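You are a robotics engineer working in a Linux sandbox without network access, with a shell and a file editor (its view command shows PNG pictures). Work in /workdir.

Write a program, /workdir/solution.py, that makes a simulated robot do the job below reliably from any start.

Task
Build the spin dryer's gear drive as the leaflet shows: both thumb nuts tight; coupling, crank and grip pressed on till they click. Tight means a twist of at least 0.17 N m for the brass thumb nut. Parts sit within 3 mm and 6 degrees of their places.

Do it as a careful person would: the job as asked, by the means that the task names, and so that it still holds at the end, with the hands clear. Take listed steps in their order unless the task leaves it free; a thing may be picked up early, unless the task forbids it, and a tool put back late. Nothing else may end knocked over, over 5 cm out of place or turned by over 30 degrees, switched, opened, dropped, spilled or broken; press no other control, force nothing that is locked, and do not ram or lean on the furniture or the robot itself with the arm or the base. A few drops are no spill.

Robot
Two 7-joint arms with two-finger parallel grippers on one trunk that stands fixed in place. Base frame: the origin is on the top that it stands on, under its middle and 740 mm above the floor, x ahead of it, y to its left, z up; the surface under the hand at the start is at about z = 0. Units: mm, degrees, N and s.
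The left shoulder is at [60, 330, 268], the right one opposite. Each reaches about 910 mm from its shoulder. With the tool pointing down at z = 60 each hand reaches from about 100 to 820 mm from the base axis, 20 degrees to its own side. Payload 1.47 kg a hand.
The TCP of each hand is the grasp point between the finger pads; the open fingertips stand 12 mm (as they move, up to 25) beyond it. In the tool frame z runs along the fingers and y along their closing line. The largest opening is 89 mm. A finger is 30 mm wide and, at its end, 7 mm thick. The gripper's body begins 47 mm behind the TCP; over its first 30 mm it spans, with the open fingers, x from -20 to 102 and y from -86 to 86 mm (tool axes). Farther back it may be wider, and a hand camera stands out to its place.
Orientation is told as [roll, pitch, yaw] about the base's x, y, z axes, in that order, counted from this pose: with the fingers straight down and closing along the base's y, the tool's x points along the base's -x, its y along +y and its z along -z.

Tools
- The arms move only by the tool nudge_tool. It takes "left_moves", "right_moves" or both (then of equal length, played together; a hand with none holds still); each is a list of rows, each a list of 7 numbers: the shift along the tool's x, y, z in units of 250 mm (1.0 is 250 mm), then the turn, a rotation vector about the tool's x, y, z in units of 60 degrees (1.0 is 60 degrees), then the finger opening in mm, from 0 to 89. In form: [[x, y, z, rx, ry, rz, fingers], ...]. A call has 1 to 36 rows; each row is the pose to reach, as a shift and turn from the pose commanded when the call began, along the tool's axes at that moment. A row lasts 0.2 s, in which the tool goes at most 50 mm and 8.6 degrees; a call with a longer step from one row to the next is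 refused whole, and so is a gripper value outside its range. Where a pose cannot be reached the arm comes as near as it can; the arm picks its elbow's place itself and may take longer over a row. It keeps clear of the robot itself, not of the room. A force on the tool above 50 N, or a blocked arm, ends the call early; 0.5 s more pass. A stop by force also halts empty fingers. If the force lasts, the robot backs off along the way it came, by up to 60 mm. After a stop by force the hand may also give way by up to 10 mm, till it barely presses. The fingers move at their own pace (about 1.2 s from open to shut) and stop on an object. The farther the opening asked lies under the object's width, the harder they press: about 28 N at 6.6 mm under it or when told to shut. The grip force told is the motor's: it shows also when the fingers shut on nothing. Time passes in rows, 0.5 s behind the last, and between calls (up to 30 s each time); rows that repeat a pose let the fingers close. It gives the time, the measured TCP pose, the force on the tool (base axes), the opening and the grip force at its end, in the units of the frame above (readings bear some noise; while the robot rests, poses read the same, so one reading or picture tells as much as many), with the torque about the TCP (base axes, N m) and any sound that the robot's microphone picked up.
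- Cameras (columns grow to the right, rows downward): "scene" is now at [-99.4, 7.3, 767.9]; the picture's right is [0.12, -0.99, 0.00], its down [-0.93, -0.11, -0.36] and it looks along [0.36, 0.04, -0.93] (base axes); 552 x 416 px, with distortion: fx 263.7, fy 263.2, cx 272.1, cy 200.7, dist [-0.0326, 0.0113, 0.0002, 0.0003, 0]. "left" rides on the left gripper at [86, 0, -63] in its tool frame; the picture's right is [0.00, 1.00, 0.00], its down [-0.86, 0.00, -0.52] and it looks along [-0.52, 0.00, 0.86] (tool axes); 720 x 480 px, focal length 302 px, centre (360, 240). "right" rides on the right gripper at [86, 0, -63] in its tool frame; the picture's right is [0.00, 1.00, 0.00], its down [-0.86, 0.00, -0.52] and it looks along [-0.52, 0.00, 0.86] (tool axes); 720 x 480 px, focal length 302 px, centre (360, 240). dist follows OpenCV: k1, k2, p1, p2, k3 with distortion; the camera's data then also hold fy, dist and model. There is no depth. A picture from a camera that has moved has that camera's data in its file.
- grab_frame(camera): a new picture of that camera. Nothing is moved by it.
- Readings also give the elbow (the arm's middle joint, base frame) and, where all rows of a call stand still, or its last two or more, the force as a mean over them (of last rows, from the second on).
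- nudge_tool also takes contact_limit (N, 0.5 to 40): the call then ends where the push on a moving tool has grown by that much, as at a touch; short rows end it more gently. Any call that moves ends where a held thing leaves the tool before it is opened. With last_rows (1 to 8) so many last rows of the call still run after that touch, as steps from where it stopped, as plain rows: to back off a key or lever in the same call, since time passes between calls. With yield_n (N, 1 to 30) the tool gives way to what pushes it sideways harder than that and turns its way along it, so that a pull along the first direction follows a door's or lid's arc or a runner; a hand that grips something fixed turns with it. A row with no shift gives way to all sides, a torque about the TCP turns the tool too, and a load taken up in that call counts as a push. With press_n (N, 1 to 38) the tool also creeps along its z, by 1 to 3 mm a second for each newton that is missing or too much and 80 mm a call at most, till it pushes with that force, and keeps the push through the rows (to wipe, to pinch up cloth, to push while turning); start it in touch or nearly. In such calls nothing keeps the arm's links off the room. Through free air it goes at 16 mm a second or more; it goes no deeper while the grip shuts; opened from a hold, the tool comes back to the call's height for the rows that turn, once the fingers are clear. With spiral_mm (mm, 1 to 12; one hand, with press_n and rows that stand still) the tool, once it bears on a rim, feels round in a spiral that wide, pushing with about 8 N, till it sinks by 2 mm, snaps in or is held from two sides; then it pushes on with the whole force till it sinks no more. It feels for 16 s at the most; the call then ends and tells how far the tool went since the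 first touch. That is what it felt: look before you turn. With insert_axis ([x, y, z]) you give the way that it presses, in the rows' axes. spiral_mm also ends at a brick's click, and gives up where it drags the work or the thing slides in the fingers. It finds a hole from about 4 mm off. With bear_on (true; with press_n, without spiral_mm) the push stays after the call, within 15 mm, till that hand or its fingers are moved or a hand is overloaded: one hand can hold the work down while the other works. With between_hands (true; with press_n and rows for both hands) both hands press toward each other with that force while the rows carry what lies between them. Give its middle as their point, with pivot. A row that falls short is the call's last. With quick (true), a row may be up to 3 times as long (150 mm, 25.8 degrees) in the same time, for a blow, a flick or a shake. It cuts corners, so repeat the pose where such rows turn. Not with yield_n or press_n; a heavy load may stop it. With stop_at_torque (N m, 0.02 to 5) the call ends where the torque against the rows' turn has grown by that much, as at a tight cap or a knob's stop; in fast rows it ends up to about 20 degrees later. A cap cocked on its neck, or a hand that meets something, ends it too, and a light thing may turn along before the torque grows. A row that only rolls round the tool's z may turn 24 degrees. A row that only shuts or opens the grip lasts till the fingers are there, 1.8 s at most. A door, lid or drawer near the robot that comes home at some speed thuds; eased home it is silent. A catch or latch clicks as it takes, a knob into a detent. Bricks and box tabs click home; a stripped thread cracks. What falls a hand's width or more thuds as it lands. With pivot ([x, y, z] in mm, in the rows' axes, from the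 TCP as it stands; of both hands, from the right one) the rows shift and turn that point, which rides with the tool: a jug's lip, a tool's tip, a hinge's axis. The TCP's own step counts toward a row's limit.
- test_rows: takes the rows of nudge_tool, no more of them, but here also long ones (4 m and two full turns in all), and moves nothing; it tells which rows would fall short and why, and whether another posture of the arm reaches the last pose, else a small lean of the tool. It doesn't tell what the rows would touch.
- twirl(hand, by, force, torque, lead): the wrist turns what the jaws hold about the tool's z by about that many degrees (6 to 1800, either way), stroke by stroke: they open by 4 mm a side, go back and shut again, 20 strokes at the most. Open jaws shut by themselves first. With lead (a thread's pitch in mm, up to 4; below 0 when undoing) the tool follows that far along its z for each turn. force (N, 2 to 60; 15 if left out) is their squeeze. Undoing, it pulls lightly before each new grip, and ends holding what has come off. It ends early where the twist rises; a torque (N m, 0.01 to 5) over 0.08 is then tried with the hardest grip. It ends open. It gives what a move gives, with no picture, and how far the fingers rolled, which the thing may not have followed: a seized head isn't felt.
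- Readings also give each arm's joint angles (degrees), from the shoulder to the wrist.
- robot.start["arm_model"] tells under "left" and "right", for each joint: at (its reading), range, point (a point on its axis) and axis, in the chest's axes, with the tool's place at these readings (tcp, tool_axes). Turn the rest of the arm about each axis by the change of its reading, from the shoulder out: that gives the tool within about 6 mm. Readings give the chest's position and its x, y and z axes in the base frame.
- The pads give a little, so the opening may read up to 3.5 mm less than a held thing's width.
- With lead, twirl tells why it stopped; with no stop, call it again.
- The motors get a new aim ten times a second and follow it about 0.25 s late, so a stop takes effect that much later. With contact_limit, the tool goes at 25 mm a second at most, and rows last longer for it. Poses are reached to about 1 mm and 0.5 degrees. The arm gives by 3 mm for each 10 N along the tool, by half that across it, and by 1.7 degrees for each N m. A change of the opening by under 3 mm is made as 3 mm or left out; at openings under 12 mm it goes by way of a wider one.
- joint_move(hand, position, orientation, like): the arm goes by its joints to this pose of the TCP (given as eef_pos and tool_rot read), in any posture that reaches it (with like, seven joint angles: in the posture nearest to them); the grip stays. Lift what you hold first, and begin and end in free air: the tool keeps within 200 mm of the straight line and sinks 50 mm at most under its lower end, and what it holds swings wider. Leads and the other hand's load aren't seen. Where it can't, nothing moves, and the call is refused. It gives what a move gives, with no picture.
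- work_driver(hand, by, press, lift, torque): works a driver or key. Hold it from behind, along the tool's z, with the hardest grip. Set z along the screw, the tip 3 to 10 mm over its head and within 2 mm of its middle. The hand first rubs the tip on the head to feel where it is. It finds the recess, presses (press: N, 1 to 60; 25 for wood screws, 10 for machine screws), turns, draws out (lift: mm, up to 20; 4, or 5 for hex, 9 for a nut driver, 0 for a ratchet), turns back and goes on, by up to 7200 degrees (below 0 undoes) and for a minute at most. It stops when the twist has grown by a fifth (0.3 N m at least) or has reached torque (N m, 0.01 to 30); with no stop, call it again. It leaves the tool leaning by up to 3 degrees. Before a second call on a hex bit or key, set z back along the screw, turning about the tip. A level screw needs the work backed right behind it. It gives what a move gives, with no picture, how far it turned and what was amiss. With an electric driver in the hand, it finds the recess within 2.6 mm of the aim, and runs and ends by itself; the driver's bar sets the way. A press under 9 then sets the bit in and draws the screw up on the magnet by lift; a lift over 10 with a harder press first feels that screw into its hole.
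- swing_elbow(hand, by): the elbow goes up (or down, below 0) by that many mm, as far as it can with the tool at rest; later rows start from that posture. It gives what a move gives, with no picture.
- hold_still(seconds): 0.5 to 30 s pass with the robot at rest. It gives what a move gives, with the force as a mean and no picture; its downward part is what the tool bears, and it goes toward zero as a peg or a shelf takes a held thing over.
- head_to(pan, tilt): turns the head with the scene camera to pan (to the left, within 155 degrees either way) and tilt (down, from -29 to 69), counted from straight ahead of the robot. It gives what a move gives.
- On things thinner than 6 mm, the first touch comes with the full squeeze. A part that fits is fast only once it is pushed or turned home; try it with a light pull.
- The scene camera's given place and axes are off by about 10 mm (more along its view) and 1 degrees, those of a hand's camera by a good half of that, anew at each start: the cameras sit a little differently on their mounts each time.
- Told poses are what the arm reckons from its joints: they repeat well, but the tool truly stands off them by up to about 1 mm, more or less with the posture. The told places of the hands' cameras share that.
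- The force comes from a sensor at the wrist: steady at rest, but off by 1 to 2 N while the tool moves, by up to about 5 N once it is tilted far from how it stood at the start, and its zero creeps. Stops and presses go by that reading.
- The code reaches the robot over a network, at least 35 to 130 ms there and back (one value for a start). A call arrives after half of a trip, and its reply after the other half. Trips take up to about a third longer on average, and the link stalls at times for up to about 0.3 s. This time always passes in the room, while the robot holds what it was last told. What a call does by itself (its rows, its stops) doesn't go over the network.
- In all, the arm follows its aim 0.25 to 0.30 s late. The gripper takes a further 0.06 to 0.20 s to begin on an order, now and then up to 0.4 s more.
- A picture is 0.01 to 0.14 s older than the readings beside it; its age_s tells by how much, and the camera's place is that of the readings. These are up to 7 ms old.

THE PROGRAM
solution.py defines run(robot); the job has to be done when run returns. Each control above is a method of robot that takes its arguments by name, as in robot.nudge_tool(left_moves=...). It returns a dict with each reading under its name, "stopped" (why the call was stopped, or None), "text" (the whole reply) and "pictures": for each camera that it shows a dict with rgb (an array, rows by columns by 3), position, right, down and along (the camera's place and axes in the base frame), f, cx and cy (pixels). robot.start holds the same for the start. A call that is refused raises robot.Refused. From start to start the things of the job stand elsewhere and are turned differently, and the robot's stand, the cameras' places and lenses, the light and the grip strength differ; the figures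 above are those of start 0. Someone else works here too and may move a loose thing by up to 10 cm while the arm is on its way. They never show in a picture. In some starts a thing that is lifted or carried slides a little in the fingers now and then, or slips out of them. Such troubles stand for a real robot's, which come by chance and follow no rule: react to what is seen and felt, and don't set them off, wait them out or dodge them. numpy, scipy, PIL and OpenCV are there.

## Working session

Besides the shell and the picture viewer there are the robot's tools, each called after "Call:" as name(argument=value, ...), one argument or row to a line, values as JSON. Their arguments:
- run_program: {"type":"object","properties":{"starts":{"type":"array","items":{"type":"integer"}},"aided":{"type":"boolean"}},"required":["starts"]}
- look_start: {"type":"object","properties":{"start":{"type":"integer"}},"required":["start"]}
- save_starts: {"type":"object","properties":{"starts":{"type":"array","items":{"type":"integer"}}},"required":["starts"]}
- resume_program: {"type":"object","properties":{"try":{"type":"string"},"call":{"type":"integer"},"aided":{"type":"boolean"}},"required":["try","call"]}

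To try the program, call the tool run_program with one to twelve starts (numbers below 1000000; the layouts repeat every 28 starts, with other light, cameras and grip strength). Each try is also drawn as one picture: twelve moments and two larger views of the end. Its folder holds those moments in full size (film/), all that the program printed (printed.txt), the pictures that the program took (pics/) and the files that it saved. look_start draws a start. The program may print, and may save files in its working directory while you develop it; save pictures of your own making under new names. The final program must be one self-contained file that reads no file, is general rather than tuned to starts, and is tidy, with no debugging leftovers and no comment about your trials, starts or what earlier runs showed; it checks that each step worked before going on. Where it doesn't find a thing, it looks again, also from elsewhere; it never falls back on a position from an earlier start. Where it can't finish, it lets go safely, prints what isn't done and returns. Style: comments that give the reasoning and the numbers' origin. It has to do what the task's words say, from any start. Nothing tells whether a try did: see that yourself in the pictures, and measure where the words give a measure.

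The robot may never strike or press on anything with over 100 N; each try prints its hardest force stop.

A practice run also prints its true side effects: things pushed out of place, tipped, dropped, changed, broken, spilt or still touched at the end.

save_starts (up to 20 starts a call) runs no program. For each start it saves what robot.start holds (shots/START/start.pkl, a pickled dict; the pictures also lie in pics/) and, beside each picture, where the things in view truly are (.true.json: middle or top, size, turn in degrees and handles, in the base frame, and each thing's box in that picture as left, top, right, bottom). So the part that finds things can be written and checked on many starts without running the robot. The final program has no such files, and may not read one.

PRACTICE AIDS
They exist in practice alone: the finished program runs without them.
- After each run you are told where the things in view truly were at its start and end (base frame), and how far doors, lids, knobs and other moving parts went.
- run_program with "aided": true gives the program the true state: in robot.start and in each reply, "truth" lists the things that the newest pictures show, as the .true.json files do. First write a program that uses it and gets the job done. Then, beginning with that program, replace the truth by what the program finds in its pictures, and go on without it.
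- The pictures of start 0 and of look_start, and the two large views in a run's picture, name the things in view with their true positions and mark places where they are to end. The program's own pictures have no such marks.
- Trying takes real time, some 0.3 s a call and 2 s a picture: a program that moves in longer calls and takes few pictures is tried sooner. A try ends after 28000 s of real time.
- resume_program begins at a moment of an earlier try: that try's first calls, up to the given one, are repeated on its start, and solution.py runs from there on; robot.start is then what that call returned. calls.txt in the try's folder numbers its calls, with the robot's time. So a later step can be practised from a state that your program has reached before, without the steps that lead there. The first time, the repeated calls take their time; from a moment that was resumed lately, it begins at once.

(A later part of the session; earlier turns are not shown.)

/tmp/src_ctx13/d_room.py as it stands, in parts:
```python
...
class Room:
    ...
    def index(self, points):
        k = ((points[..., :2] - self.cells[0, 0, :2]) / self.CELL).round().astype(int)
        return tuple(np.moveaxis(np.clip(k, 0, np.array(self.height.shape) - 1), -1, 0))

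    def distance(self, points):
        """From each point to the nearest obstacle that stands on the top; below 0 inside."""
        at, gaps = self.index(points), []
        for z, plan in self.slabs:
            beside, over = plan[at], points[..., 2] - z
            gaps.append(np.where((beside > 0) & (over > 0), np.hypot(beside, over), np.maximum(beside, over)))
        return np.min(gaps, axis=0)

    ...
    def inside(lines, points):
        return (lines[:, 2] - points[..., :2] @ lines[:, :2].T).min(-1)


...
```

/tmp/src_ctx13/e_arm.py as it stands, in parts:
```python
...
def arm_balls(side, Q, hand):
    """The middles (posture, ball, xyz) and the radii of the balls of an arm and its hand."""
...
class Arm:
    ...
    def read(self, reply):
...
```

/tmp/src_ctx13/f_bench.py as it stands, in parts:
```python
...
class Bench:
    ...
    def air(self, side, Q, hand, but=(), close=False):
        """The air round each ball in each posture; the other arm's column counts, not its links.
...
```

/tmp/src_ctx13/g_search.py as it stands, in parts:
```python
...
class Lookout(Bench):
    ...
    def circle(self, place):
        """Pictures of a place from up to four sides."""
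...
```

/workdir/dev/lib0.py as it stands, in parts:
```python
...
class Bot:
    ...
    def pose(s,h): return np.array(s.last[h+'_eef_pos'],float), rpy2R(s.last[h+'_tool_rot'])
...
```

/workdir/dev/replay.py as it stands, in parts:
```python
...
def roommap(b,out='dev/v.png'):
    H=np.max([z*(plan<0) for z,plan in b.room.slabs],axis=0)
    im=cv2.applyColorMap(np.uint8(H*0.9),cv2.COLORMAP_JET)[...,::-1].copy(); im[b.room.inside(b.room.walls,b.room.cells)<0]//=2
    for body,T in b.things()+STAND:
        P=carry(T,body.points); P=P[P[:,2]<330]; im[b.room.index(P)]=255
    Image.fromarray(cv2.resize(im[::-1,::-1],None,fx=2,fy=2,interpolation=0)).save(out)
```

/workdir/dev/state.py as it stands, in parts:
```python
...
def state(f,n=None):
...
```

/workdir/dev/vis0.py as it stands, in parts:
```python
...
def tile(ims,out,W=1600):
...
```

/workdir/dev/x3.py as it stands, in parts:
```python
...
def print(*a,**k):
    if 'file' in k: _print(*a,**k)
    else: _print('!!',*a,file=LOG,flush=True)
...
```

```bash
cd /workdir && grep -n -v "^#" runs/044_start189/log.txt | sed -n '/TAKE spacer/,$p' | cut -c1-190 | head -40; echo; grep -n -v "^#" runs/044_start190/log.txt | sed -n '/TAKE spacer/,$p' | cut -c1-190 | head -50
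```

```text
188:TAKE spacer right [-3.5 -6.1 28.9] lean 0 rate 10.1 cpu 80
192:  seen spacer [ 472.  -304.3   -0. ] y-0.3 t0.0 d [-0.6  0. ] m0.70 TRUTH d[ 0.   0.7 -0.6] y42.0 t0 z[0.0, 13.0]
195:  seen spacer [ 472.  -304.3   -0. ] y0.0 t0.0 d [-0.1  0. ] m0.57 TRUTH d[-0.   0.7 -0.6] y42.0 t0 z[0.0, 13.0]
201:  held [-6.7 -0.1 29.6] m0.43 TRUTH d[  0.7   1.  -80.6] y43.0 t0 z[80.0, 93.0]
202:MOUNT spacer spin 300 rate 9.3
211:!! the right arm did not get there: stopped (right hand): the held thing left the tool; the commanded pose is now the measured one
212:!! the black spacer slipped out of the fingers
213:CIRCLE [ 318. -267.  120.]
221:  FREE spacer 0.42 [ 361.1 -462.     9. ] y129.8 t90.0 on base [159.8  31.3   8.9] y-143.5 t90.0 TRUTH d[1.  0.1 0. ] y-51.0 t90 z[-4.0, 22.0] 2s
232:!! no hand can get anywhere to look
233:!! no hand can get anywhere to look
234:!! no hand can get anywhere to look
235:!! no hand can get anywhere to look
236:!! no hand can get anywhere to look
237:!! no hand can get anywhere to look
238:!! no hand can get anywhere to look
239:!! no hand can get anywhere to look
240:!! no hand can get anywhere to look
241:!! no hand can get anywhere to look

180:TAKE spacer right [-3.5 -6.1 28.9] lean 0 rate 11.6 cpu 81
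182:!! the right arm finds no free way
183:TAKE spacer right [ 3.5 -6.1 28.9] lean 0 rate 11.5 cpu 83
185:!! the right arm finds no free way
186:TAKE spacer right [ 3.5 -6.1 28.9] lean 0 rate 11.5 cpu 85
188:!! the right arm finds no free way
189:TAKE spacer right [-7.   0.  28.9] lean 0 rate 11.0 cpu 87
191:!! the right arm finds no free way
192:TAKE spacer right [-7.   0.  28.9] lean 0 rate 11.0 cpu 89
194:!! the right arm finds no free way
195:TAKE spacer right [-3.5 -6.1 28.9] lean 0 rate 10.4 cpu 91
197:!! the right arm finds no free way
198:TAKE spacer left [-3.5 -6.1 28.9] lean 0 rate 23.1 cpu 93
202:  seen spacer [ 264.  -151.6   -0. ] y-0.1 t0.0 d [ 1.4 -0.8] m0.65 TRUTH d[-0.   0.4 -0.6] y-60.0 t0 z[0.0, 13.0]
205:  seen spacer [ 264.5 -150.7   -0. ] y0.4 t0.0 d [0.5 0.9] m0.52 TRUTH d[ 0.5  1.3 -0.6] y-60.0 t0 z[0.0, 13.0]
211:  held [ 6.9  0.  29.1] m0.49 TRUTH d[  0.5   1.1 -80.6] y-60.0 t0 z[81.0, 94.0]
212:MOUNT spacer spin 300 rate 8.7
222:  load [ 6.9  0.  29.1] [0. 0. 0.] m0.40 TRUTH d[ 0.8 -0.2 -0.3] y-172.0 t0 z[53.0, 66.0]
223:  base [237.6 -14.1   0.1] y-51.2 t0.0 m0.61 pinion:-1(0.59) white:2(0.35)
225:  insert to z 39.2
227:  gap -0.4 side [-0.1 -1. ]
231:  base [237.5 -13.9   0. ] y-51.1 t0.0 m0.68 pinion:-2(0.67) white:2(0.43)
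232:  INSPECT spacer [ 0.  -0.3 -0.5] y-60.1 t0.0 m0.82 TRUTH d[ 0.5  0.2 -1.1] y-172.0 t0 z[10.0, 23.0]
233:TAKE yellow right [ 0.   0.  55.5] lean 0 rate 21.8 cpu 96
235:!! the right arm finds no free way
236:TAKE yellow right [ 0.   0.  55.5] lean 0 rate 21.8 cpu 98
238:!! the right arm finds no free way
239:TAKE yellow right [ 0.   0.  55.5] lean 0 rate 21.8 cpu 100
241:!! the right arm finds no free way
242:TAKE yellow right [ 0.   0.  55.5] lean 0 rate 21.8 cpu 102
244:!! the right arm finds no free way
245:TAKE yellow right [ 0.   0.  55.5] lean 0 rate 21.8 cpu 104
247:!! the right arm finds no free way
248:TAKE yellow right [ 0.   0.  55.5] lean 0 rate 21.8 cpu 106
250:!! the right arm finds no free way
251:TAKE yellow right [ 0.   0.  55.5] lean 0 rate 13.2 cpu 109
253:!! the right arm finds no free way
254:TAKE yellow right [ 0.4 -0.2 58.9] lean 25 rate 25.7 cpu 111
256:!! the right arm finds no free way
257:TAKE yellow right [-0.4  0.2 58.9] lean 25 rate 22.4 cpu 113
259:!! the right arm finds no free way
260:TAKE yellow right [ 7.3 -4.2 58. ] lean 45 rate 21.5 cpu 116
262:!! the right arm finds no free way
```

```bash
cd /workdir && cat src/f_bench.py; cat dev/state.py; sed -n '165,182p' runs/044_start190/log.txt | cut -c1-220; sed -n '202,233p' runs/044_start189/log.txt | cut -c1-220
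```

```text
# ---------------------------------------------------------------------------------------------
# The bench: what stands where, and safe ways for the arms between it
# ---------------------------------------------------------------------------------------------

class Part:
    def __init__(self, key):
        self.key, self.kind, self.body = key, KINDS[key], KINDS[key].body
        self.pose = None  # None while it is in a hand or not found
        self.trail = []  # where it was, or seemed to be, since it was last taken or set down
        self.stations = []  # where it has been set down
        self.circled = []  # the places that were looked at from all round since it was lost
        self.lay = None  # its pose when it was last taken
        self.fallen = False  # whether it may have come to rest in an unusual way
        self.placed = False  # whether it is on its pin
        self.done = False
        self.attempts = 0  # at mounting it, since it was last taken
        self.axis_votes = np.zeros(3)  # which way its axis points, by the looks since it was last lost or taken
        self.votes = 0j  # how its mark is turned on the base: one pitch is a full turn of this number

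    @property
    def last_place(self):
        return self.trail[-1] if self.trail else None

    def lose(self, place, fallen=False):
        self.trail.append(np.array(place))
        self.pose, self.placed, self.fallen = None, False, self.fallen or fallen
        self.circled, self.axis_votes = [], np.zeros(3)


def above(T, by):
    """Backed off from a tool pose, half way between straight up and back along the fingers."""
    way = np.array([0, 0, 1]) - T[:3, 2]
    return shift(*by * way / norm(way)) @ T


def distance(a, b):
    """Between postures, in degrees of the shoulder's swing; the wrist's joints move less bulk."""
    return norm((a - b) * [1, 1, 1, 0.7, 0.4, 0.4, 0.25], axis=-1)


def sweep(corners):
    """Postures every 2 degrees along a way by the joints."""
    return np.vstack([np.linspace(a, b, int(distance(a, b) / 2) + 2) for a, b in zip(corners, corners[1:])])


def road_map(side):
    """A lattice of postures with the fingers down, and the links between neighbours."""
    reaches, heights = (190, 250, 330, 430, 540, 640), (150, 210, 280, 350, 420)
    ahead, _ = postures(side, [shift(*SHOULDER[side][:2]) @ shift(min(reach, 810 - 0.6 * z), 0, z) @ turn(x=180)
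                               for reach in reaches for z in heights])  # high up it reaches less far
    bearings, rolls = range(-168, 169, 12), range(-150, 151, 60)
    nodes = np.array([[bearing, q[1], 0, q[3], 0, q[5], roll] for bearing in bearings for roll in rolls for q in ahead])
    index = np.arange(len(nodes)).reshape(len(bearings), len(rolls), len(reaches), len(heights))
    return nodes, np.vstack([np.c_[np.delete(index, 0, k).ravel(), np.delete(index, -1, k).ravel()] for k in range(4)])


ROADS = {side: road_map(side) for side in SHOULDER}
BUMP = Body(cores=[drum(80, -80, 80, n=12)])  # stands for whatever unseen thing a hand has met


class Bench:
    ROOMY = 25.0  # mm of air that make a way through the room safe; more earns nothing
    RISE = 80.0  # from this far above, the hand comes down to its work in a straight line

    def __init__(self, robot):
        self.robot = robot
        self.arms = {side: Arm(robot, side) for side in SHOULDER}
        self.room = Room()
        self.base = Part("base")
        self.base_fits = []  # its poses as measured so far
        self.parts = [Part(key) for key in ORDER]
        self.rest = []  # (body, pose) of the bridge's rest, once seen
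        self.bumps = []  # (body, pose) of what was met on the way
        self.planned = []  # (body, pose) of parts that are taken to be mounted already, for thinking ahead
        self.sectors = {side: (-180, 180) for side in SHOULDER}  # within which each shoulder swings freely
        self.errand = None  # the (side, tool pose) last set out for
        self.shunned = []  # those that proved hard to get to

    def other(self, arm):
        return self.arms["left" if arm.side == "right" else "right"]

    def loaded_arm(self):
        return next((arm for arm in self.arms.values() if arm.load), None)

    def things(self, but=()):
        found = [(p.body, p.pose) for p in [self.base] + self.parts if p.pose is not None and p not in but]
        return found + self.rest + self.planned

    def hand(self, arm):
        """The balls of a hand as it is now, with its load."""
        balls = hand_balls(max(arm.opening, 12))
        if arm.load:
            part, held = arm.load
            corners = carry(held, np.vstack([v[::max(1, len(v) // 12)] for v in part.body.lumps]))
            balls = np.vstack([balls, np.c_[corners, np.full(len(corners), 2.0)]])
        return balls

    def air(self, side, Q, hand, but=(), close=False):
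        """The air round each ball in each posture; the other arm's column counts, not its links.

        In close work things are known to a millimetre, so air round the fingers counts fourfold.
        """
        middles, radii = arm_balls(side, Q, hand)

        def gaps(things, middles=middles, radii=radii):
            flat = middles.reshape(-1, 3)
            least = np.min([body.distance(carry(inv(T), flat)) for body, T in things], axis=0)
            return least.reshape(middles.shape[:2]) - radii

        air = middles[..., 2] - radii
        # At work the fingertips may all but touch the top; on the way, a part may have been put anywhere.
        air = np.where(radii > 15, 2, 50) * air if close else air - 40
        if self.things(but):
            air = np.minimum(air, gaps(self.things(but)) * (np.where(radii > 15, 2, 4) if close else 1))
        air = np.minimum(air, self.room.distance(middles) - radii)
        air[:, UPPER_ARM] = np.inf  # it stays above all but the leaflet, and far from that
        air = np.minimum(air, self.room.inside(self.room.walls, middles) - radii)
        air = np.minimum(air, gaps([thing for thing in STAND if thing[0] is not COLUMNS[side]] + self.bumps * (not close)))
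        own = norm(middles[:, WRIST, None] - middles[:, None, UPPER_ARM], axis=-1) - radii[UPPER_ARM]
        air[:, WRIST] = np.min([air[:, WRIST], own.min(2) - radii[WRIST],
                                gaps([(COLUMNS[side], np.eye(4))], middles[:, WRIST], radii[WRIST])], axis=0)
        return air

    def find_sectors(self):
        """From the base, how far each arm can swing before the post or a wall leaves it little room."""
        for side, (nodes, _) in ROADS.items():
            tight = np.setdiff1d(nodes[:, 0], nodes[self.air(side, nodes, hand_balls(50)).min(1) > 18, 0])
            ahead = swing_to(side, self.base.pose[:3, 3])
            self.sectors[side] = tight[tight < ahead - 12].max(initial=-180), tight[tight > ahead + 12].min(initial=180)

    def cut_off(self, side, swings):
        return (swings < self.sectors[side][0]) | (swings > self.sectors[side][1])

    def between(self, side, Q, hand, Q_other, hand_other):
        """The air from each ball of one arm, in each posture, to the other arm in any of its postures."""
        a, ra = arm_balls(side, Q, hand)
        b, rb = arm_balls("left" if side == "right" else "right", Q_other, hand_other)
        gaps = [KDTree(b[:, sized].reshape(-1, 3)).query(a, distance_upper_bound=300)[0] - rb[sized].max()
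                for sized in (rb < 10, (rb >= 10) & (rb < 30), (rb >= 30) & (rb < 50), rb >= 50)]
        return np.min(gaps, axis=0) - ra

    def rate(self, side, goals, openings, but=()):
        """The worth of working at each tool pose: about the air there and on the way down, in mm."""
        hand = np.vstack([hand_balls(opening) for opening in np.atleast_1d(openings)])
        Q, reached = postures(side, [above(T, up * self.RISE) for T in goals for up in (0, 0.25, 1)])
        air = np.full(len(Q), -999.0)
        if reached.any():
            air[reached] = self.air(side, Q[reached], hand, but, close=True).min(1)
            # The robot itself keeps its hand 23 mm off its columns.
            middles, radii = arm_balls(side, Q[reached], hand)
            for column in COLUMNS.values():
                gaps = column.distance(middles[:, WRIST].reshape(-1, 3)).reshape(len(middles), -1) - radii[WRIST]
                air[reached] = np.minimum(air[reached], 2 * (gaps.min(1) - 24))
        air = np.minimum(air.reshape(-1, 3).min(1), self.ROOMY)
        # Prefer joints far from their ends, an arm that isn't stretched and a wrist that is bent.
        ends = np.minimum(Q - LOWEST, HIGHEST - Q)[:, [3, 5, 6]] - [0, 0, 10]
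        slack = np.c_[ends, Q[:, 3] - 55, np.abs(Q[:, 5]) - 20].min(1).reshape(-1, 3).min(1)
        ease = np.interp(slack, [-20, 0, 20], [0.1, 0.4, 1]) * np.where(self.cut_off(side, Q[::3, 0]), 0.3, 1)
        worth = np.where(air > 0, air * ease + slack / 100 + 0.3, air)
        for shunned_side, U in self.shunned:
            alike = [side == shunned_side and norm(T[:3, 3] - U[:3, 3]) < 30 and norm(turn_of(inv(U) @ T)) < 35
                     for T in goals]
            worth = np.where(alike, 0.2 * worth - 1, worth)
        return worth

    def route(self, arm, goal=None, parking=None, round_other=True):
        """Postures that lead through free air to the posture goal.

        Or, given what it costs to stay at each posture of the road map, to one of them.
        """
        side, hand, other = arm.side, self.hand(arm), self.other(arm)
        nodes, links = ROADS[side]
        back, first, last = len(nodes) + np.arange(3)  # the way back may be the only one out of a corner
        nodes = np.vstack([nodes, arm.came_from, arm.joints, arm.joints if goal is None else goal])

        def air_round(Q):
            air = self.air(side, Q, hand)
            if round_other:
                air = np.minimum(air, self.between(side, Q, hand, other.joints, self.hand(other)))
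            return air, arm_balls(side, Q, hand)[0]

        ends = list(zip(*air_round(nodes[first:])))

        def toll(Q):
            """The factor on a way's length. Its ends may be tight; away from them each ball is to get clear."""
            air, middles = air_round(Q)
            due = np.min([there - 2 + 0.1 * norm(middles - at, axis=2) for there, at in ends], axis=0)
            lack = (np.minimum(due, self.ROOMY) - air).max(1).clip(0)
            fall = middles[:, -1, 2].clip(150) / 150 if arm.load else 1  # a part that slips from high up bounces far
            return fall ** 2 + (lack / 4) ** 2 + 1e5 * (lack > 18)

        def cost(a, b):
            return toll(sweep(nodes[[a, b]])).max() * distance(nodes[a], nodes[b])

        if goal is not None and toll(sweep(nodes[first:])).max() < 1.5:
            return nodes[first:]
        tolls = np.r_[toll(nodes[:first]), 1, 1]
        near = [(end, k) for end in (back, first, last)[:2 if goal is None else 3]
                for k in np.argsort(distance(nodes[end], nodes[:back]) * tolls[:back])[:20]]
        links = np.vstack([links, near, (back, first)])
        costs = tolls[links].max(1) * distance(*nodes[links.T])
        known = np.zeros(len(links), bool)
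        if goal is None:
            links = np.vstack([links, np.c_[np.full(back, last), np.arange(back)]])
            costs, known = np.r_[costs, parking + 1], np.r_[known, np.ones(back, bool)]
        number = {frozenset(link): k for k, link in enumerate(links.tolist())}
        while True:  # only the links of the best way are looked at closely
            graph = csr_matrix((costs + 1e-6, links.T), (len(nodes),) * 2)
            total, onward = dijkstra(graph, directed=False, indices=last, return_predecessors=True)
            if total[first] > 2e4:
                raise Blocked(f"the {side} arm finds no free way")
            way = [first]
            while way[-1] != last:
                way.append(onward[way[-1]])
            used = [number[frozenset(link)] for link in zip(way, way[1:])]
            if known[used].all():
                break
            for k in [k for k in used if not known[k]]:
                costs[k], known[k] = cost(*links[k]), True
        way, run, short = way[:-1] if goal is None else way, np.cumsum(np.r_[0, costs[used]]), [0]
        while short[-1] < len(way) - 1:  # cut the corners that can be cut
            a = short[-1]
            short.append(next(b for b in range(len(way) - 1, a, -1)
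                              if b == a + 1 or cost(way[a], way[b]) < run[b] - run[a] + 10))
        return nodes[[way[k] for k in short]]

    def make_room(self, arm, Q, enough=35):
        """Move the other arm out of the way of these postures of arm."""
        idle, Q = self.other(arm), np.vstack([arm.joints, Q])

        def apart(P, Q):
            return self.between(idle.side, P, self.hand(idle), Q, self.hand(arm)).min(1)

        if apart(idle.joints, Q) > enough:
            return
        room = apart(ROADS[idle.side][0], Q[np.linspace(0, len(Q) - 1, 12).astype(int)])
        self.follow(idle, self.route(idle, parking=np.interp(room, [10, 15, 50, 150], [1e5, 3000, 60, 0])))
        if apart(idle.joints, Q) < 8:
            raise Blocked(f"the {idle.side} arm can't make room")

    def follow(self, arm, route):
        for goal in route[1:]:
            start = arm.joints
            if np.abs(goal - start).max() < 0.5:
                continue
            arm.came_from = start
            # joint_move takes only legs that keep near their straight line.
            legs = int(np.abs((goal - start) / [55, 40, 90, 60, 90, 70, 400]).max()) + 1
            if arm.load:  # in short legs it stays slow, so that a part that slips is not flung away
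                legs += int(distance(start, goal) / 8)
            for q in np.linspace(start, goal, legs + 1)[1:]:
                try:
                    arm.joint_move(q)
                except self.robot.Refused:
                    arm.trace(q)
                aim = frames(arm.side, q)[2][0]
                if "force" in (arm.stopped or ""):
                    ahead = (aim - arm.pose)[:3, 3]
                    self.bumps.append((BUMP, shift(*carry(arm.pose, (0, 0, -70)) + 150 * ahead / (norm(ahead) + 1))))
                if arm.stopped or arm.off(aim):
                    raise Blocked(f"the {arm.side} arm did not get there: {arm.stopped or 'out of reach'}")

    def travel(self, arm, goal, up=0.0):
        """Go through free air to up above goal, with room made for going on down."""
        self.errand = arm.side, goal
        over, there = postures(arm.side, [above(goal, up), goal])[0]
        route = self.route(arm, over, round_other=False)
        try:
            self.make_room(arm, sweep([*route, there]))
        except Blocked:  # the other arm is cornered: it is enough if it clears the goal
            self.make_room(arm, sweep([over, there]), enough=15)
            route = self.route(arm, over)
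        self.follow(arm, route)
# the bench as it was at a saved look
exec(open('/workdir/dev/replay.py').read())
def state(f,n=None):
    ps=sorted(p for p in glob.glob(f'/workdir/runs/{f}/*.pkl') if p.split('/')[-1][0].isdigit() and 'free' not in p)
    num=lambda p:int(p.split('/')[-1].split('_')[0]); p=max((p for p in ps if n is None or num(p)<=n),key=num); d=pickle.load(open(p,'rb')); n=n or num(p)
    L=open(f'/workdir/runs/{f}/log.txt').read().split('\n'); tp=tape('/workdir/runs/'+f)
    first=int([l for l in L[:[l[:4] for l in L].index('TAKE')] if l[0]=='#'][-1].split()[0][1:])
    b=rebuild(f,first); b.surveyed=True; mode=False
    for q,(k,T,pl) in zip([b.base]+b.parts,d['all']): q.pose=T; q.placed=q.done=pl
    for l in L:
        if l[:1].isupper(): mode=l.startswith(('CIRCLE','SEARCH'))
        if l[:1]=='#' and first<(k:=int(l.split()[0][1:]))<=n and not isinstance(tp[k][1],str):
            r=_unpack(tp[k][1])
            if tp[k][0]!='grab_frame': [a.read(r) for a in b.arms.values()]
            elif mode: (c,pic),=r['pictures'].items(); b.study(b.arms[c],pic)
    b.chart(); b.find_sectors(); return b
#135 joint hand=left | t275 242.3 -19.4 139.7 / -0.1 -0.2 123 F -0.1 -0.1 -0.6 Tz 0.0 w 12.8 27.3 q 63 -7 -1 140 0 47 6  
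#136 nudge l10[-0.2 0.5 35.4 -0.2 0 0 0] contact_limit=6 | t278 241.4 -19.5 104.4 / -0.1 -0.2 123 F 0.1 -0.4 -0.5 Tz 0.0 w 12.8 28.0   
#137 grab_ camera=left 
  load [-0.3 -0.1 47.7] [-0.  0.  0.] m0.69 TRUTH d[0.1 0.  0.3] y40.0 t0 z[57.0, 89.0]
  base [237.6 -13.8   0.1] y-51.1 t0.0 m0.64 pinion:-1(0.50)
#138 nudge l7[0.2 -0.5 9.1 -0.2 0 0.1 0] contact_limit=6 | t280 241.6 -19.1 94.7 / 0.6 -0.2 123 F 0 0 -0.5 Tz 0.0 w 12.8 27.9   
  insert to z 59.8
#139 nudge l21[0.1 -0.4 37.9 0 0 0 0] contact_limit=4 | t282 241.9 -19.4 89.7 / 0.6 -0.1 123 F 0 0 -0.6 Tz 0.0 w 12.8 28.1  STOP row 5 (left hand): touch 
#140 nudge l3[0 0 0 0 0 0 0] press_n=8 spiral_mm=2 | t301 241.9 -19.7 59.2 / 0.2 -0.1 122 F 6 1.8 5.1 Tz -0.01 w 12.8 27.5   the left tool went since the first touch: [-0.2, 0.0, -0.2]
  gap -0.6 side [ 0.3 -0.6]
#141 nudge l1[0 0 0 0 0 0 20.8] | t302 241.8 -19.6 59.1 / 0.2 -0.1 122 F 0 0 -0.5 Tz -0.01 w 20.9 0.0   
#142 nudge l8[-0.1 0.1 -80.6 0 0 0 20.8] | t304 239.1 -19 136.3 / 0.6 -0.4 123 F 0.1 0 -0.6 Tz -0.01 w 20.9 0.1   
#143 grab_ camera=left 
  base [237.5 -13.6   0. ] y-51.2 t0.0 m0.63 pinion:-1(0.58)
  INSPECT white [ 0.1 -0.3  0.7] y176.3 t0.0 m0.71 TRUTH d[ 0.4 -0.1  0.7] y41.0 t0 z[12.0, 44.0]
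TAKE spacer right [-3.5 -6.1 28.9] lean 0 rate 11.6 cpu 81
#144 nudge r1[0 0 0 0 0 0 34] | t307 665.6 -330.2 216 / 0.1 -0.1 -0.2 F 0.1 0.5 0.2 Tz -0.01 w 34.1 0.0   
!! the right arm finds no free way
MOUNT spacer spin 300 rate 9.3
#157 joint hand=right | t325 449.5 -302 115.9 / -0.3 -0.2 86.6 F -0.6 -0.3 0 Tz 0.0 w 17.7 27.9 q 0 -5 4 143 1 42 97  
#158 joint hand=right | t326 430.7 -294.7 121 / -0.3 0.3 113 F -0.6 -0.1 0.2 Tz 0.0 w 17.7 28.2 q 3 -9 3 146 0 42 72  
#159 joint hand=right | t327 411.6 -288.5 123.6 / 0.1 0.2 139.8 F -0.4 0.2 0.2 Tz -0.01 w 17.7 27.6 q 6 -13 1 149 0 43 47  
#160 joint hand=right | t328 392.7 -283 126 / 0.4 0.4 166.3 F -0.3 -0.2 0.1 Tz -0.01 w 17.7 27.7 q 6 -17 2 153 0 44 22  
#161 joint hand=right | t330 374.4 -277.7 126.3 / 0.5 -0.2 -166.9 F -0.6 -0.1 0 Tz -0.01 w 17.7 27.9 q 9 -21 1 156 0 45 -3  
#162 joint hand=right | t331 354.9 -273.5 125.4 / 0.6 -0.2 -140.4 F -0.6 0 -0.2 Tz -0.01 w 17.7 27.6 q 10 -25 1 159 0 46 -28  
#163 joint hand=right | t332 336.5 -269.9 122.7 / 0.3 -0.5 -113.7 F -0.4 0 -0.1 Tz -0.01 w 17.7 28.1 q 13 -28 0 162 -1 46 -53  
#164 joint hand=right | t334 318.4 -266.6 120 / 0.2 -0.5 -87 F -0.5 0 0 Tz -0.01 w 0.0 21.6 q 15 -33 0 166 -1 47 -78 STOP stopped (right hand): the held thing left the tool 
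!! the right arm did not get there: stopped (right hand): the held thing left the tool; the commanded pose is now the measured one
!! the black spacer slipped out of the fingers
CIRCLE [ 318. -267.  120.]
#165 joint hand=right | t335 318.6 -215.9 170.5 / 0 -0.2 -90.1 F -0.5 0.1 0.1 Tz 0.0 w 0.0 21.6 q 24 -34 0 158 0 57 -66  
#166 nudge r1[0 0 0 0 0 0 50] | t337 318.7 -215.9 170.4 / -0.1 -0.1 -90.1 F -0.6 0.1 0.1 Tz 0.0 w 50.0 0.0   
#167 grab_ camera=right 
#168 joint hand=right | t339 368 -266.2 170.1 / 0 0.1 179.9 F -0.7 0 -0.1 Tz -0.01 w 50.0 0.0 q 11 -27 0 152 0 54 12  
#169 grab_ camera=right 
#170 joint hand=right | t342 317.7 -316.3 170.4 / -0.2 0 89.7 F -0.7 -0.2 -0.2 Tz 0.0 w 50.0 0.0 q 2 -41 2 162 1 60 92  
#171 grab_ camera=right 
  FREE spacer 0.42 [ 361.1 -462.     9. ] y129.8 t90.0 on base [159.8  31.3   8.9] y-143.5 t90.0 TRUTH d[1.  0.1 0. ] y-51.0 t90 z[-4.0, 22.0] 2s
#172 joint hand=right | t359 463.5 -408.4 291.4 / 0.2 -0.5 87 F -0.6 -0.2 -0.4 Tz -0.01 w 50.0 0.0 q -12 -13 1 120 1 73 81  
#173 joint hand=right | t361 554.8 -567.1 343.5 / -0.4 -0.6 83.8 F -0.9 -0.3 -0.3 Tz 0.0 w 50.0 0.1 q -26 15 0 80 1 86 70  
#174 joint hand=right | t363 550.1 -741.4 330.4 / 0 0.2 80.2 F -0.8 0.2 -0.1 Tz 0.0 w 50.0 0.1 q -40 43 0 39 0 99 60  
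#175 grab_ camera=right 
#176 joint hand=left | t378 645 69.6 280.5 / -0.1 -0.1 -114.1 F -0.1 -0.5 -0.2 Tz 0.01 w 50.0 0.2 q 24 37 0 56 0 87 90  
#177 joint hand=right | t381 606.6 -290.9 399.6 / -0.1 0 169 F -0.7 0 0.1 Tz 0.0 w 50.0 0.0 q 4 18 0 66 0 96 15  
#178 joint hand=right | t383 348.3 -10.6 420.3 / 0.3 0 -102 F -0.7 0 0.1 Tz 0.0 w 50.0 0.0 q 46 -7 2 93 0 94 -30  
#179 joint hand=right | t385 15 97.3 419.8 / 0.2 0 -53.9 F -0.7 -0.2 0.2 Tz -0.01 w 50.0 0.0 q 93 -7 3 93 0 94 -30  
#180 joint hand=right | t386 -29.9 181.6 329.3 / -0.1 -0.1 -20 F -0.7 -0.2 0.1 Tz 0.0 w 50.0 0.1 q 94 8 7 90 -1 82 -59  
#181 grab_ camera=right 
!! no hand can get anywhere to look
!! no hand can get anywhere to look
```

```bash
cd /workdir && cat src/g_search.py
```

```text
# ---------------------------------------------------------------------------------------------
# Looking round
# ---------------------------------------------------------------------------------------------

class Lookout(Bench):
    SURE = 0.27  # the least score of a sighting that counts

    def __init__(self, robot):
        super().__init__(robot)
        balls = [arm_balls(side, arm.joints, self.hand(arm)) for side, arm in self.arms.items()]
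        self.first_balls = np.vstack([b[0][0] for b in balls]), np.concatenate([b[1] for b in balls])
        self.surveyed = False
        self.unscouted = np.ones_like(self.room.height)  # falls for each cell that has been looked at for free room
        self.range = 130  # how far from its last places a part is expected; it grows while searches fail
        self.mirages = []  # (key, place) of sightings that a close look did not bear out

    def robot_mask(self, view, arm=None):
        """The pixels that the robot takes up in a picture of that arm's camera, or the scene's."""
        mask = np.uint8(view.cover(view.hiding + STAND))
        for one in self.arms.values():
            middles, radii = arm_balls(one.side, one.joints, self.hand(one))
            depths = (middles[0] - view.eye) @ view.pose[:3, 2]
            for pixel, r, depth in list(zip(view.project(middles[0]), radii, depths))[:WRIST.start if one is arm else None]:
                if depth > 1.2 * r and np.abs(pixel).max() < 3000:
                    cv2.circle(mask, tuple(map(int, pixel)), int(1.1 * r * view.f[0] / depth), 1, -1)
        return mask > 0

    def study(self, arm, picture=None):
        """A hand camera's picture, with the free room and the tints worked out."""
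        view = arm.look(picture)
        view.blind = self.robot_mask(view, arm)
        self.room.find_top(view)
        self.room.learn(view)
        self.chart()
        view.tints = tints(view)
        return view

    def scan_scene(self, picture=None):
        picture = picture or self.robot.grab_frame(camera="scene")["pictures"]["scene"]
        view = View(picture, told_pose(picture))
        view.blind = self.robot_mask(view)
        self.room.find_top(view)
        self.room.learn(view)
        self.chart()

    def chart(self):
        if not self.surveyed:  # later, slanting views would only blur the outline
            self.room.outline(self.first_balls)
        self.room.chart(self.things() + STAND)

    def spot(self, view, parts):
        """(score, key, pose) of what a picture shows of these parts, apart from the other things."""
        others = self.things(but=parts)
        if any(p.key == "bridge" for p in parts):
            others = [thing for thing in others if thing[0] is not REST]

        def where(point):
            return self.room.inside(self.room.edges, point) > -10 and norm(point - view.eye) < 680

        return [(score, key, T) for key, odds in {p.key: 0.9 if p.fallen else 0.75 for p in parts}.items()
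                for score, T in sightings(view, key, view.blind, where, odds)
                if score > self.SURE and not overlaps(KINDS[key].body, T, others)]

    def assign(self, seen, parts):
        """Give each of these parts its best sighting at a place of its own; return those that have none."""
        taken, left = [], list(parts)
        # The crank's hub by itself looks much like the spacer, so a larger thing counts for more.
        for _, key, T in sorted(seen, key=lambda one: -one[0] * KINDS[one[1]].body.radius ** 0.25):
            alike = [p for p in left if p.key == key]
            if alike and not overlaps(KINDS[key].body, T, taken):
                part = min(alike, key=lambda p: 0 if p.last_place is None else norm(p.last_place - T[:3, 3]))
                self.settle(part, T)
                taken.append((part.body, T))
                left.remove(part)
        return left

    def settle(self, part, T):
        either_way_up = part.key in ("spacer", "bridge")
        part.pose = part.body.flipped(T, 0) if either_way_up and tilt(T) > 100 else T
        if part.key == "bridge" and part.lay is None and T[2, 3] > 10:
            self.rest = [(REST, shift(z=-T[2, 3]) @ T)]

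    def credit(self, key, T):
        """A sighting counts half where one has been wrong before, and nothing in the leaflet or the bins."""
        if self.surveyed and self.room.distance(carry(T, KINDS[key].body.middle)) < -5:
            return 0
        return 0.5 if any(key == k and norm(T[:3, 3] - at) < 15 for k, at in self.mirages) else 1

    def viewpoints(self):
        """Cells on the top, and tool poses high over them with how well each would show each cell."""
        cells = self.room.cells[::8, ::8].reshape(-1, 3)
        cells, points = cells[self.room.inside(self.room.edges, cells) > -100] + [0, 0, 10], []
        for side, arm in self.arms.items():
            poses = [shift(*SHOULDER[side][:2]) @ turn(z=a) @ shift(reach, 0, z) @ turn(z=yaw) @ TOOL_DOWN
                     for a in range(-180, 180, 20) for reach in (280, 400, 520, 640) for z in (240, 330)
                     for yaw in range(0, 360, 60)]
            poses = [T for T in poses if self.room.inside(self.room.edges, T[:3, 3]) > 30
                     and self.room.inside(self.room.walls, carry(T, [(0, 0, 0), arm.camera[:3, 3]])).min() > 130]
            for T, q, reached in zip(poses, *postures(side, poses)):
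                if reached:
                    x, y, depth = carry(inv(T @ arm.camera), cells).T
                    # The picture spans 1.19 by 0.79 to each side; the fingers fill its lower middle.
                    shown = (abs(x) < 1.05 * depth) & (y > -0.68 * depth) & (y < np.where(abs(x) > 0.75 * depth, 0.6, 0.08) * depth)
                    points.append((arm, T, q, shown * np.clip((640 - norm([x, y, depth], axis=0)) / 200, 0, 1)))
        return cells, points

    def search(self, views=()):
        """Look from one place after another till all missing parts are found."""
        held = [arm.load[0] for arm in self.arms.values() if arm.load]
        missing = [p for p in [self.base] + self.parts if p.pose is None and p not in held]
        cells, points = self.viewpoints()
        unseen, seen = np.ones(len(cells)), []
        for _ in range(16):
            for part in missing:
                part.pose = None
            for view in views:
                seen += [(score * self.credit(key, T), key, T) for score, key, T in self.spot(view, missing)]
            left = self.assign([one for one in seen if one[0] > self.SURE], missing)
            self.chart()
            if not left:
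                self.range = 130
                return
            # A moved or fallen part is near its last place; at first the parts lie round the middle.
            likely = sum(1 / (1 + (norm((cells - at)[:, :2], axis=1) / (self.range if p.trail else 450)) ** 3)
                         for p in left for at in p.trail or [self.room.middle])
            likely *= unseen * (self.room.inside(self.room.edges, cells) > 0)
            arm, shown = self.go_to_look(points, cells, likely)
            unseen *= 1 - 0.9 * shown
            views = [self.study(arm)]
        self.range *= 3
        raise Trouble("not found: " + ", ".join(p.kind.name for p in left))

    def scout(self):
        """Look at what is still unseen round the parts and the shoulders, for the arms need room there."""
        cells, points = self.viewpoints()
        places = [T[:2, 3] for _, T in self.things()] + [at[:2] for at in SHOULDER.values()]
        near = np.interp(np.min([norm(cells[:, :2] - at, axis=1) for at in places], axis=0), [200, 400], [1, 0])
        for _ in range(4):
            likely = near * self.unscouted[self.room.index(cells)] * (self.room.distance(cells + [0, 0, 220]) < 0)
            if max(point[3] @ likely for point in points) < 8:
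                return
            arm, shown = self.go_to_look(points, cells, likely)
            self.unscouted[self.room.index(cells)] *= 1 - 0.9 * shown
            self.study(arm)

    def take_post(self, arm, pose):
        """Go to a place to look from. Half open, the fingers hide the least."""
        self.travel(arm, pose)
        if abs(arm.opening - 50) > 10:
            arm.set_fingers(50)

    def go_to_look(self, points, cells, likely):
        """Take a free hand to the viewpoint that shows the most of the likely cells."""
        choices = []
        for arm, T, q, shown in sorted(points, key=lambda point: -point[3] @ likely):
            if not arm.load and self.air(arm.side, q, self.hand(arm)).min() > 20:
                eye = (T @ arm.camera)[:3, 3]
                shown = shown * ~np.any([body.hides(eye, cells, 15) for body, _ in STAND], axis=0)
                choices.append((shown @ likely / (1 + np.abs(q - arm.joints)[:6].max() / 300), arm, T, shown))
                if len(choices) == 80:
                    break
        for _, arm, T, shown in sorted(choices, key=lambda choice: -choice[0]):
            try:
                self.take_post(arm, T)
                return arm, shown
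            except Trouble:
                continue
        raise Trouble("no hand can get anywhere to look")

    def circle(self, place):
        """Pictures of a place from up to four sides."""
        poses = [shift(*place[:2], z) @ turn(z=yaw) @ shift(-back) @ TOOL_DOWN
                 for yaw in range(0, 360, 30) for z, back in ((170, 50), (240, 20))]
        choices = [(arm, T, q) for side, arm in self.arms.items()
                   for T, q, worth in zip(poses, postures(side, poses)[0], self.rate(side, poses, 50)) if worth > 10]
        views = []
        while choices and len(views) < 4:
            choices.sort(key=lambda choice: distance(choice[2], choice[0].joints) + choice[1][2, 3])
            arm, T, _ = choices.pop(0)
            try:
                self.take_post(arm, T)
            except Trouble:
                continue
            views.append(self.study(arm))
            choices = [choice for choice in choices if choice[1][:3, 0] @ T[:3, 0] < 0.3]
        if len(views) < 2:
            raise Trouble("there is no room to look from several sides")
        for view in views:  # the leaflet shows the parts' tints too
            view.blind |= self.room.distance(view.at_height(np.indices(view.size).T, 0)) < 0
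        return views

    def survey(self):
        self.scan_scene(self.robot.start["pictures"]["scene"])
        views = [self.study(arm, self.robot.start["pictures"][side]) for side, arm in self.arms.items()]
        for arm in self.arms.values():
            arm.set_fingers(50)  # narrower fingers hide less, and need less room
        try:
            self.search(views)
        except Trouble:  # a missing part is looked for again when its turn comes
            if self.base.pose is None:
                self.search()
        self.scan_scene()
        self.scout()
        self.surveyed = True
        self.find_sectors()
        self.look_at_base()

    def look_at_base(self):
        """Measure the base from close by; only its pins tell its two ends apart."""
        poses = [shift(*self.base.pose[:2, 3], 150) @ turn(z=yaw) @ shift(x=20) @ TOOL_DOWN
                 for yaw in heading(self.base.pose[:, 0]) + np.array([60, 90, 120, 240, 270, 300])]
        choices = [(worth, side, T) for side, arm in self.arms.items()
                   for worth, T in zip(self.rate(side, poses, arm.opening), poses)]
        for _, side, T in sorted(choices, key=lambda choice: -choice[0])[:6]:
            try:
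                self.travel(self.arms[side], T)
            except Trouble:
                continue
            view, others = self.arms[side].look(), self.things([self.base])
            U = view.fit(BASE, self.base.pose, [5, 5, 0, 0, 0, 3], others=others, reach=15)
            ends = [view.fit(FITTINGS, U @ turn(z=a), [1, 1, 0, 0, 0, 1], others=others) for a in (0, 180)]
            pins = [view.match(PINS, U, others) for U in ends]
            if max(pins) > min(pins) + 0.1:
                self.base.pose = ends[np.argmax(pins)]
                return
        raise Trouble("the base can't be made out")


def overlaps(body, T, things):
    """Whether a body stands where one of these things is."""
    middles = carry(T, [v.mean(0) for v in body.lumps])
    return any(other.distance(carry(inv(U), middles)).min() < 3
               or body.distance(carry(inv(T) @ U, [v.mean(0) for v in other.lumps])).min() < 3 for other, U in things)
```

```bash
cd /workdir && export OMP_NUM_THREADS=1; grep -E "^#[0-9]+ joint hand=right|^[A-Z]" runs/044_start190/log.txt | cut -c1-170 | sed -n 1,60p | awk 'NR<=200' | grep -n "" | tail -42 | head -30; cat > /tmp/t.py <<'EOF'
exec(open('/workdir/dev/state.py').read())
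ims=[]
for f,n in (('044_start190',144),('044_start189',181)):
    b=state(f,n)
    for side,a in b.arms.items():
        hand=b.hand(a); m,r=arm_balls(side,a.joints,hand); air=b.air(side,a.joints,hand)[0]; k=air.argmin()
        print(f,side,a.joints.round(),a.pose[:3,3].round(),'air %.0f'%air[k],k,m[0,k].round(),r[k],'room',(b.room.distance(m)-r).min().round(),'walls',(b.room.inside(b.room.walls,m)-r).min().round(),b.sectors[side])
    ims.append(roommap(b))
tile(ims,'/workdir/dev/v.png')
EOF
grep -n -A16 "def roommap" dev/replay.py; python /tmp/t.py; sed -n 1,112p src/d_room.py
```

```text
1:SEARCH
2:TAKE pinion left [-0.7  0.4 42.6] lean 25 rate 23.6 cpu 52
3:SETDOWN pinion left
4:TAKE pinion left [ 0.   0.  39.5] lean 0 rate 21.0 cpu 58
5:MOUNT pinion spin 120 rate 19.8
6:TAKE white left [ 0.8  0.8 50.4] lean 25 rate 20.2 cpu 65
7:SETDOWN white left
8:TAKE white left [ 0.   0.  47.2] lean 0 rate 21.9 cpu 73
9:MOUNT white spin 175 rate 19.5
10:TAKE spacer right [-3.5 -6.1 28.9] lean 0 rate 11.6 cpu 81
11:TAKE spacer right [ 3.5 -6.1 28.9] lean 0 rate 11.5 cpu 83
12:TAKE spacer right [ 3.5 -6.1 28.9] lean 0 rate 11.5 cpu 85
13:TAKE spacer right [-7.   0.  28.9] lean 0 rate 11.0 cpu 87
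14:TAKE spacer right [-7.   0.  28.9] lean 0 rate 11.0 cpu 89
15:TAKE spacer right [-3.5 -6.1 28.9] lean 0 rate 10.4 cpu 91
16:TAKE spacer left [-3.5 -6.1 28.9] lean 0 rate 23.1 cpu 93
17:MOUNT spacer spin 300 rate 8.7
18:TAKE yellow right [ 0.   0.  55.5] lean 0 rate 21.8 cpu 96
19:TAKE yellow right [ 0.   0.  55.5] lean 0 rate 21.8 cpu 98
20:TAKE yellow right [ 0.   0.  55.5] lean 0 rate 21.8 cpu 100
21:TAKE yellow right [ 0.   0.  55.5] lean 0 rate 21.8 cpu 102
22:TAKE yellow right [ 0.   0.  55.5] lean 0 rate 21.8 cpu 104
23:TAKE yellow right [ 0.   0.  55.5] lean 0 rate 21.8 cpu 106
24:TAKE yellow right [ 0.   0.  55.5] lean 0 rate 13.2 cpu 109
25:TAKE yellow right [ 0.4 -0.2 58.9] lean 25 rate 25.7 cpu 111
26:TAKE yellow right [-0.4  0.2 58.9] lean 25 rate 22.4 cpu 113
27:TAKE yellow right [ 7.3 -4.2 58. ] lean 45 rate 21.5 cpu 116
21:def roommap(b,out='dev/v.png'):
22-    H=np.max([z*(plan<0) for z,plan in b.room.slabs],axis=0)
23-    im=cv2.applyColorMap(np.uint8(H*0.9),cv2.COLORMAP_JET)[...,::-1].copy(); im[b.room.inside(b.room.walls,b.room.cells)<0]//=2
24-    for body,T in b.things()+STAND:
25-        P=carry(T,body.points); P=P[P[:,2]<330]; im[b.room.index(P)]=255
26-    Image.fromarray(cv2.resize(im[::-1,::-1],None,fx=2,fy=2,interpolation=0)).save(out)
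044_start190 left [ 60.  -7.   2. 141.   1.  46.   5.] [239. -19. 136.] air 44 33 [257. -21. 114.] 4.0 room 51.0 walls 236.0 (np.float64(-180.0), np.float64(180.0))
044_start190 right [ -43.   44.   64.   80.  -39.   80. -158.] [ 666. -330.  216.] air -16 45 [ 665. -370.  288.] 25.0 room -16.0 walls 83.0 (np.float64(-180.0), np.float64(180.0))
044_start189 left [24. 37. -0. 57.  0. 86. 90.] [644.  70. 280.] air -4 0 [ 66. 344. 268.] 55.0 room 9.0 walls -4.0 (np.float64(48.0), np.float64(84.0))
044_start189 right [ 94.   8.   7.  90.  -1.  82. -59.] [-30. 182. 329.] air 57 11 [ 18. -17. 595.] 48.0 room 156.0 walls 144.0 (np.float64(-180.0), np.float64(180.0))

# ---------------------------------------------------------------------------------------------
# The room: wherever a camera sees the bench's top, its line of sight was free
# ---------------------------------------------------------------------------------------------

class Room:
    CELL = 5.0
    SIZE = np.array([1400, 840])  # of the top, as the scene camera shows it
    LEVELS = (0, 25, 50, 80, 120, 170, 220)
    TALL = 280  # what has not been seen may be as tall as the leaflet, the tallest thing here

    def __init__(self):
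        self.cells = np.moveaxis(np.mgrid[-600:1100:self.CELL, -1200:1200:self.CELL, :1][..., 0], 0, -1)
        self.height = np.full(self.cells.shape[:2], self.TALL, np.float32)
        self.votes = np.zeros_like(self.height)  # of the pictures, for and against each cell being top
        self.walls = self.edges = np.zeros((0, 3))  # (nx, ny, d): inside while n . p < d
        self.slabs = []

    def find_top(self, view):
        """Set view.top: smooth stretches, outside the mask view.blind, with the colour of the top.

        The top is bluer than walls, floor and leaflet by 0.25 and more in log colour; coloured
        light moves its own colour by up to 0.25, but gently.
        """
        L = np.log(cv2.GaussianBlur(view.image, (0, 0), 1.4) + 8)
        slope = np.hypot(*(norm(cv2.Sobel(L, -1, *way), axis=2) for way in ((1, 0), (0, 1)))) / 8
        smooth = (slope < 0.035) & ~view.blind
        known = self.height == 0
        if not known.any():  # the robot stands on the top
            known = norm(self.cells - [150, 0, 0], axis=2) < 250
        pixels = view.project(self.cells[known])
        u, v = pixels[view.shows(pixels)].round().astype(int).T
        view.top = np.zeros_like(smooth)
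        if smooth[v, u].sum() < 50:
            return
        L = L - np.median(L[v, u][smooth[v, u]], axis=0)
        blue, green = L @ [-2, 1, 1], L @ [-1, 2, -1]
        _, labels, stats, _ = cv2.connectedComponentsWithStats(np.uint8(smooth & (blue > -0.3)), connectivity=4)
        areas = stats[:, cv2.CC_STAT_AREA] / labels.size
        for k in np.nonzero(areas > 0.004)[0][1:]:
            patch = labels == k
            # The leaflet's drawings have the top's colour too, but lie over no known top.
            if np.median(blue[patch]) > -0.15 and abs(np.median(green[patch])) < 0.12 and (
                    areas[k] > 0.04 or patch[v, u].sum() > 20):
                view.top |= patch

    def learn(self, view):
        pixels = view.project(self.cells)
        shown = view.shows(pixels)
        u, v = pixels[shown].round().astype(int).T
        self.votes[shown] += np.where(view.top, 1, -0.7 * ~view.blind)[v, u]  # less against: things hide the top
        for z in self.LEVELS:
            i, j = np.nonzero(self.height > z)
            pixels = view.project(self.cells[i, j] + [0, 0, z])
            shown = view.shows(pixels)
            u, v = pixels[shown].round().astype(int).T
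            free = view.top[v, u]
            self.height[i[shown][free], j[shown][free]] = z

    def outline(self, robot_balls):
        """Work out the top's four edges, and the walls that may rise at them."""
        seen = self.cells[cv2.morphologyEx(np.uint8(self.votes > 0), cv2.MORPH_OPEN, disc(5)) > 0]

        def most_covered(yaw):
            tiles = (carry(turn(z=yaw), seen)[:, :2] // 20).astype(int) + 90
            counts = np.bincount(tiles @ [180, 1], minlength=180 ** 2).reshape(180, 180)
            middle = divmod(uniform_filter(counts / 1.0, self.SIZE // 20 + 1, mode="constant").argmax(), 180)
            return seen[(abs(tiles - middle) <= self.SIZE // 40).all(1), :2]

        # In bright light a pale wall can pass for the top, so only as much counts as the top can cover.
        top = max(map(most_covered, range(0, 180, 2)), key=len)
        corners = cv2.boxPoints(cv2.minAreaRect(top.astype(np.float32))).astype(float)
        self.middle = np.r_[corners.mean(0), 0]
        out = (corners + np.roll(corners, 1, 0)) / 2 - self.middle[:2]
        normals = out / norm(out, axis=1, keepdims=True)
        self.edges = np.c_[normals, np.zeros(4)]
        for edge, (x, y) in zip(self.edges, normals):
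            # An edge is where a fifth of the top's strips reach: fewer may be a patch of wall taken for top.
            strips = top @ [-y, x] // 25
            edge[2] = np.percentile([(top[strips == k] @ [x, y]).max() for k in np.unique(strips)], 80)
        # The long side at the robot's back is open. At the others a wall may rise, though not
        # through where the arms stood at the start.
        back = np.argmin(normals[:, 0] / norm(out, axis=1))
        self.front_edge, self.walls = self.edges[back], np.delete(self.edges, back, 0)
        middles, radii = robot_balls
        self.walls[:, 2] = np.maximum(self.walls[:, 2], (middles[:, :2] @ self.walls[:, :2].T + radii[:, None]).max(0))

    def chart(self, things):
        """Work out the distances to all that is not one of the known things."""
        for body, T in things:
            near = norm(self.cells - T[:3, 3] * [1, 1, 0], axis=2) < body.radius + norm(body.middle[:2]) + 20
            gaps = [body.distance(carry(inv(T), self.cells[near] + [0, 0, z])) for z in (5, 18)]
            self.height[near] *= np.min(gaps, axis=0) > 15
        height = self.height * (self.inside(self.front_edge[None], self.cells) > 20)
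        height *= cv2.morphologyEx(np.uint8(height > 0), cv2.MORPH_OPEN, disc(13))  # narrower is a part or a shadow
        self.slabs = []
        for below, z in zip(self.LEVELS, self.LEVELS[1:] + (self.TALL,)):
            solid = np.uint8(height > below)
            outside, inside = (cv2.distanceTransform(m, cv2.DIST_L2, cv2.DIST_MASK_PRECISE) for m in (1 - solid, solid))
            self.slabs.append((z, (outside - inside) * self.CELL))

    def index(self, points):
        k = ((points[..., :2] - self.cells[0, 0, :2]) / self.CELL).round().astype(int)
        return tuple(np.moveaxis(np.clip(k, 0, np.array(self.height.shape) - 1), -1, 0))

    def distance(self, points):
        """From each point to the nearest obstacle that stands on the top; below 0 inside."""
        at, gaps = self.index(points), []
        for z, plan in self.slabs:
            beside, over = plan[at], points[..., 2] - z
            gaps.append(np.where((beside > 0) & (over > 0), np.hypot(beside, over), np.maximum(beside, over)))
        return np.min(gaps, axis=0)Traceback (most recent call last):
  File "/tmp/t.py", line 9, in <module>
    tile(ims,'/workdir/dev/v.png')
    ~~~~^^^^^^^^^^^^^^^^^^^^^^^^^^
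  File "<string>", line 16, in tile
AttributeError: 'NoneType' object has no attribute 'shape'
```

```bash
cd /workdir && export OMP_NUM_THREADS=1; cat > /tmp/t.py <<'EOF'
exec(open('/workdir/dev/state.py').read())
ims=[]
for f,n in (('044_start190',144),('044_start189',181)):
    b=state(f,n); roommap(b,'/tmp/r.png'); im=np.array(Image.open('/tmp/r.png'))
    for side,a in b.arms.items():
        m,r=arm_balls(side,a.joints,b.hand(a))
        for c,rr in zip(m[0],r):
            i,j=b.room.index(c); cv2.circle(im,(int(im.shape[1]-2*j),int(im.shape[0]-2*i)),int(rr/2.5),(255,255,255),1)
    ims.append(im[60:620,80:-80])
    b.robot=None
    for a in b.arms.values(): a.robot=None
    pickle.dump(b,open(f'/tmp/{f}.pkl','wb'))
tile(ims,'/workdir/dev/v.png')
EOF
python /tmp/t.py;  grep -E "^#[0-9]+ joint hand=left" runs/044_start189/log.txt | cut -c1-150|tail -8
```

```text
#9 joint hand=left | t26 568.7 102.1 420 / -0.1 0 5.9 F 0.1 0 0.4 Tz 0.0 w 50.0 0.1 q 25 23 -2 54 1 102 -150  
#84 joint hand=left | t183 497.1 12.7 419.8 / -0.1 0.1 -125.9 F 0.1 -0.2 -0.1 Tz -0.01 w 50.0 0.0 q 37 18 -2 62 0 100 90  
#90 joint hand=left | t194 569.9 103.3 419.3 / -0.1 0.2 -114 F -0.1 -0.4 0 Tz -0.01 w 50.0 0.0 q 24 24 0 54 0 103 90  
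#176 joint hand=left | t378 645 69.6 280.5 / -0.1 -0.1 -114.1 F -0.1 -0.5 -0.2 Tz 0.01 w 50.0 0.2 q 24 37 0 56 0 87 90  
```

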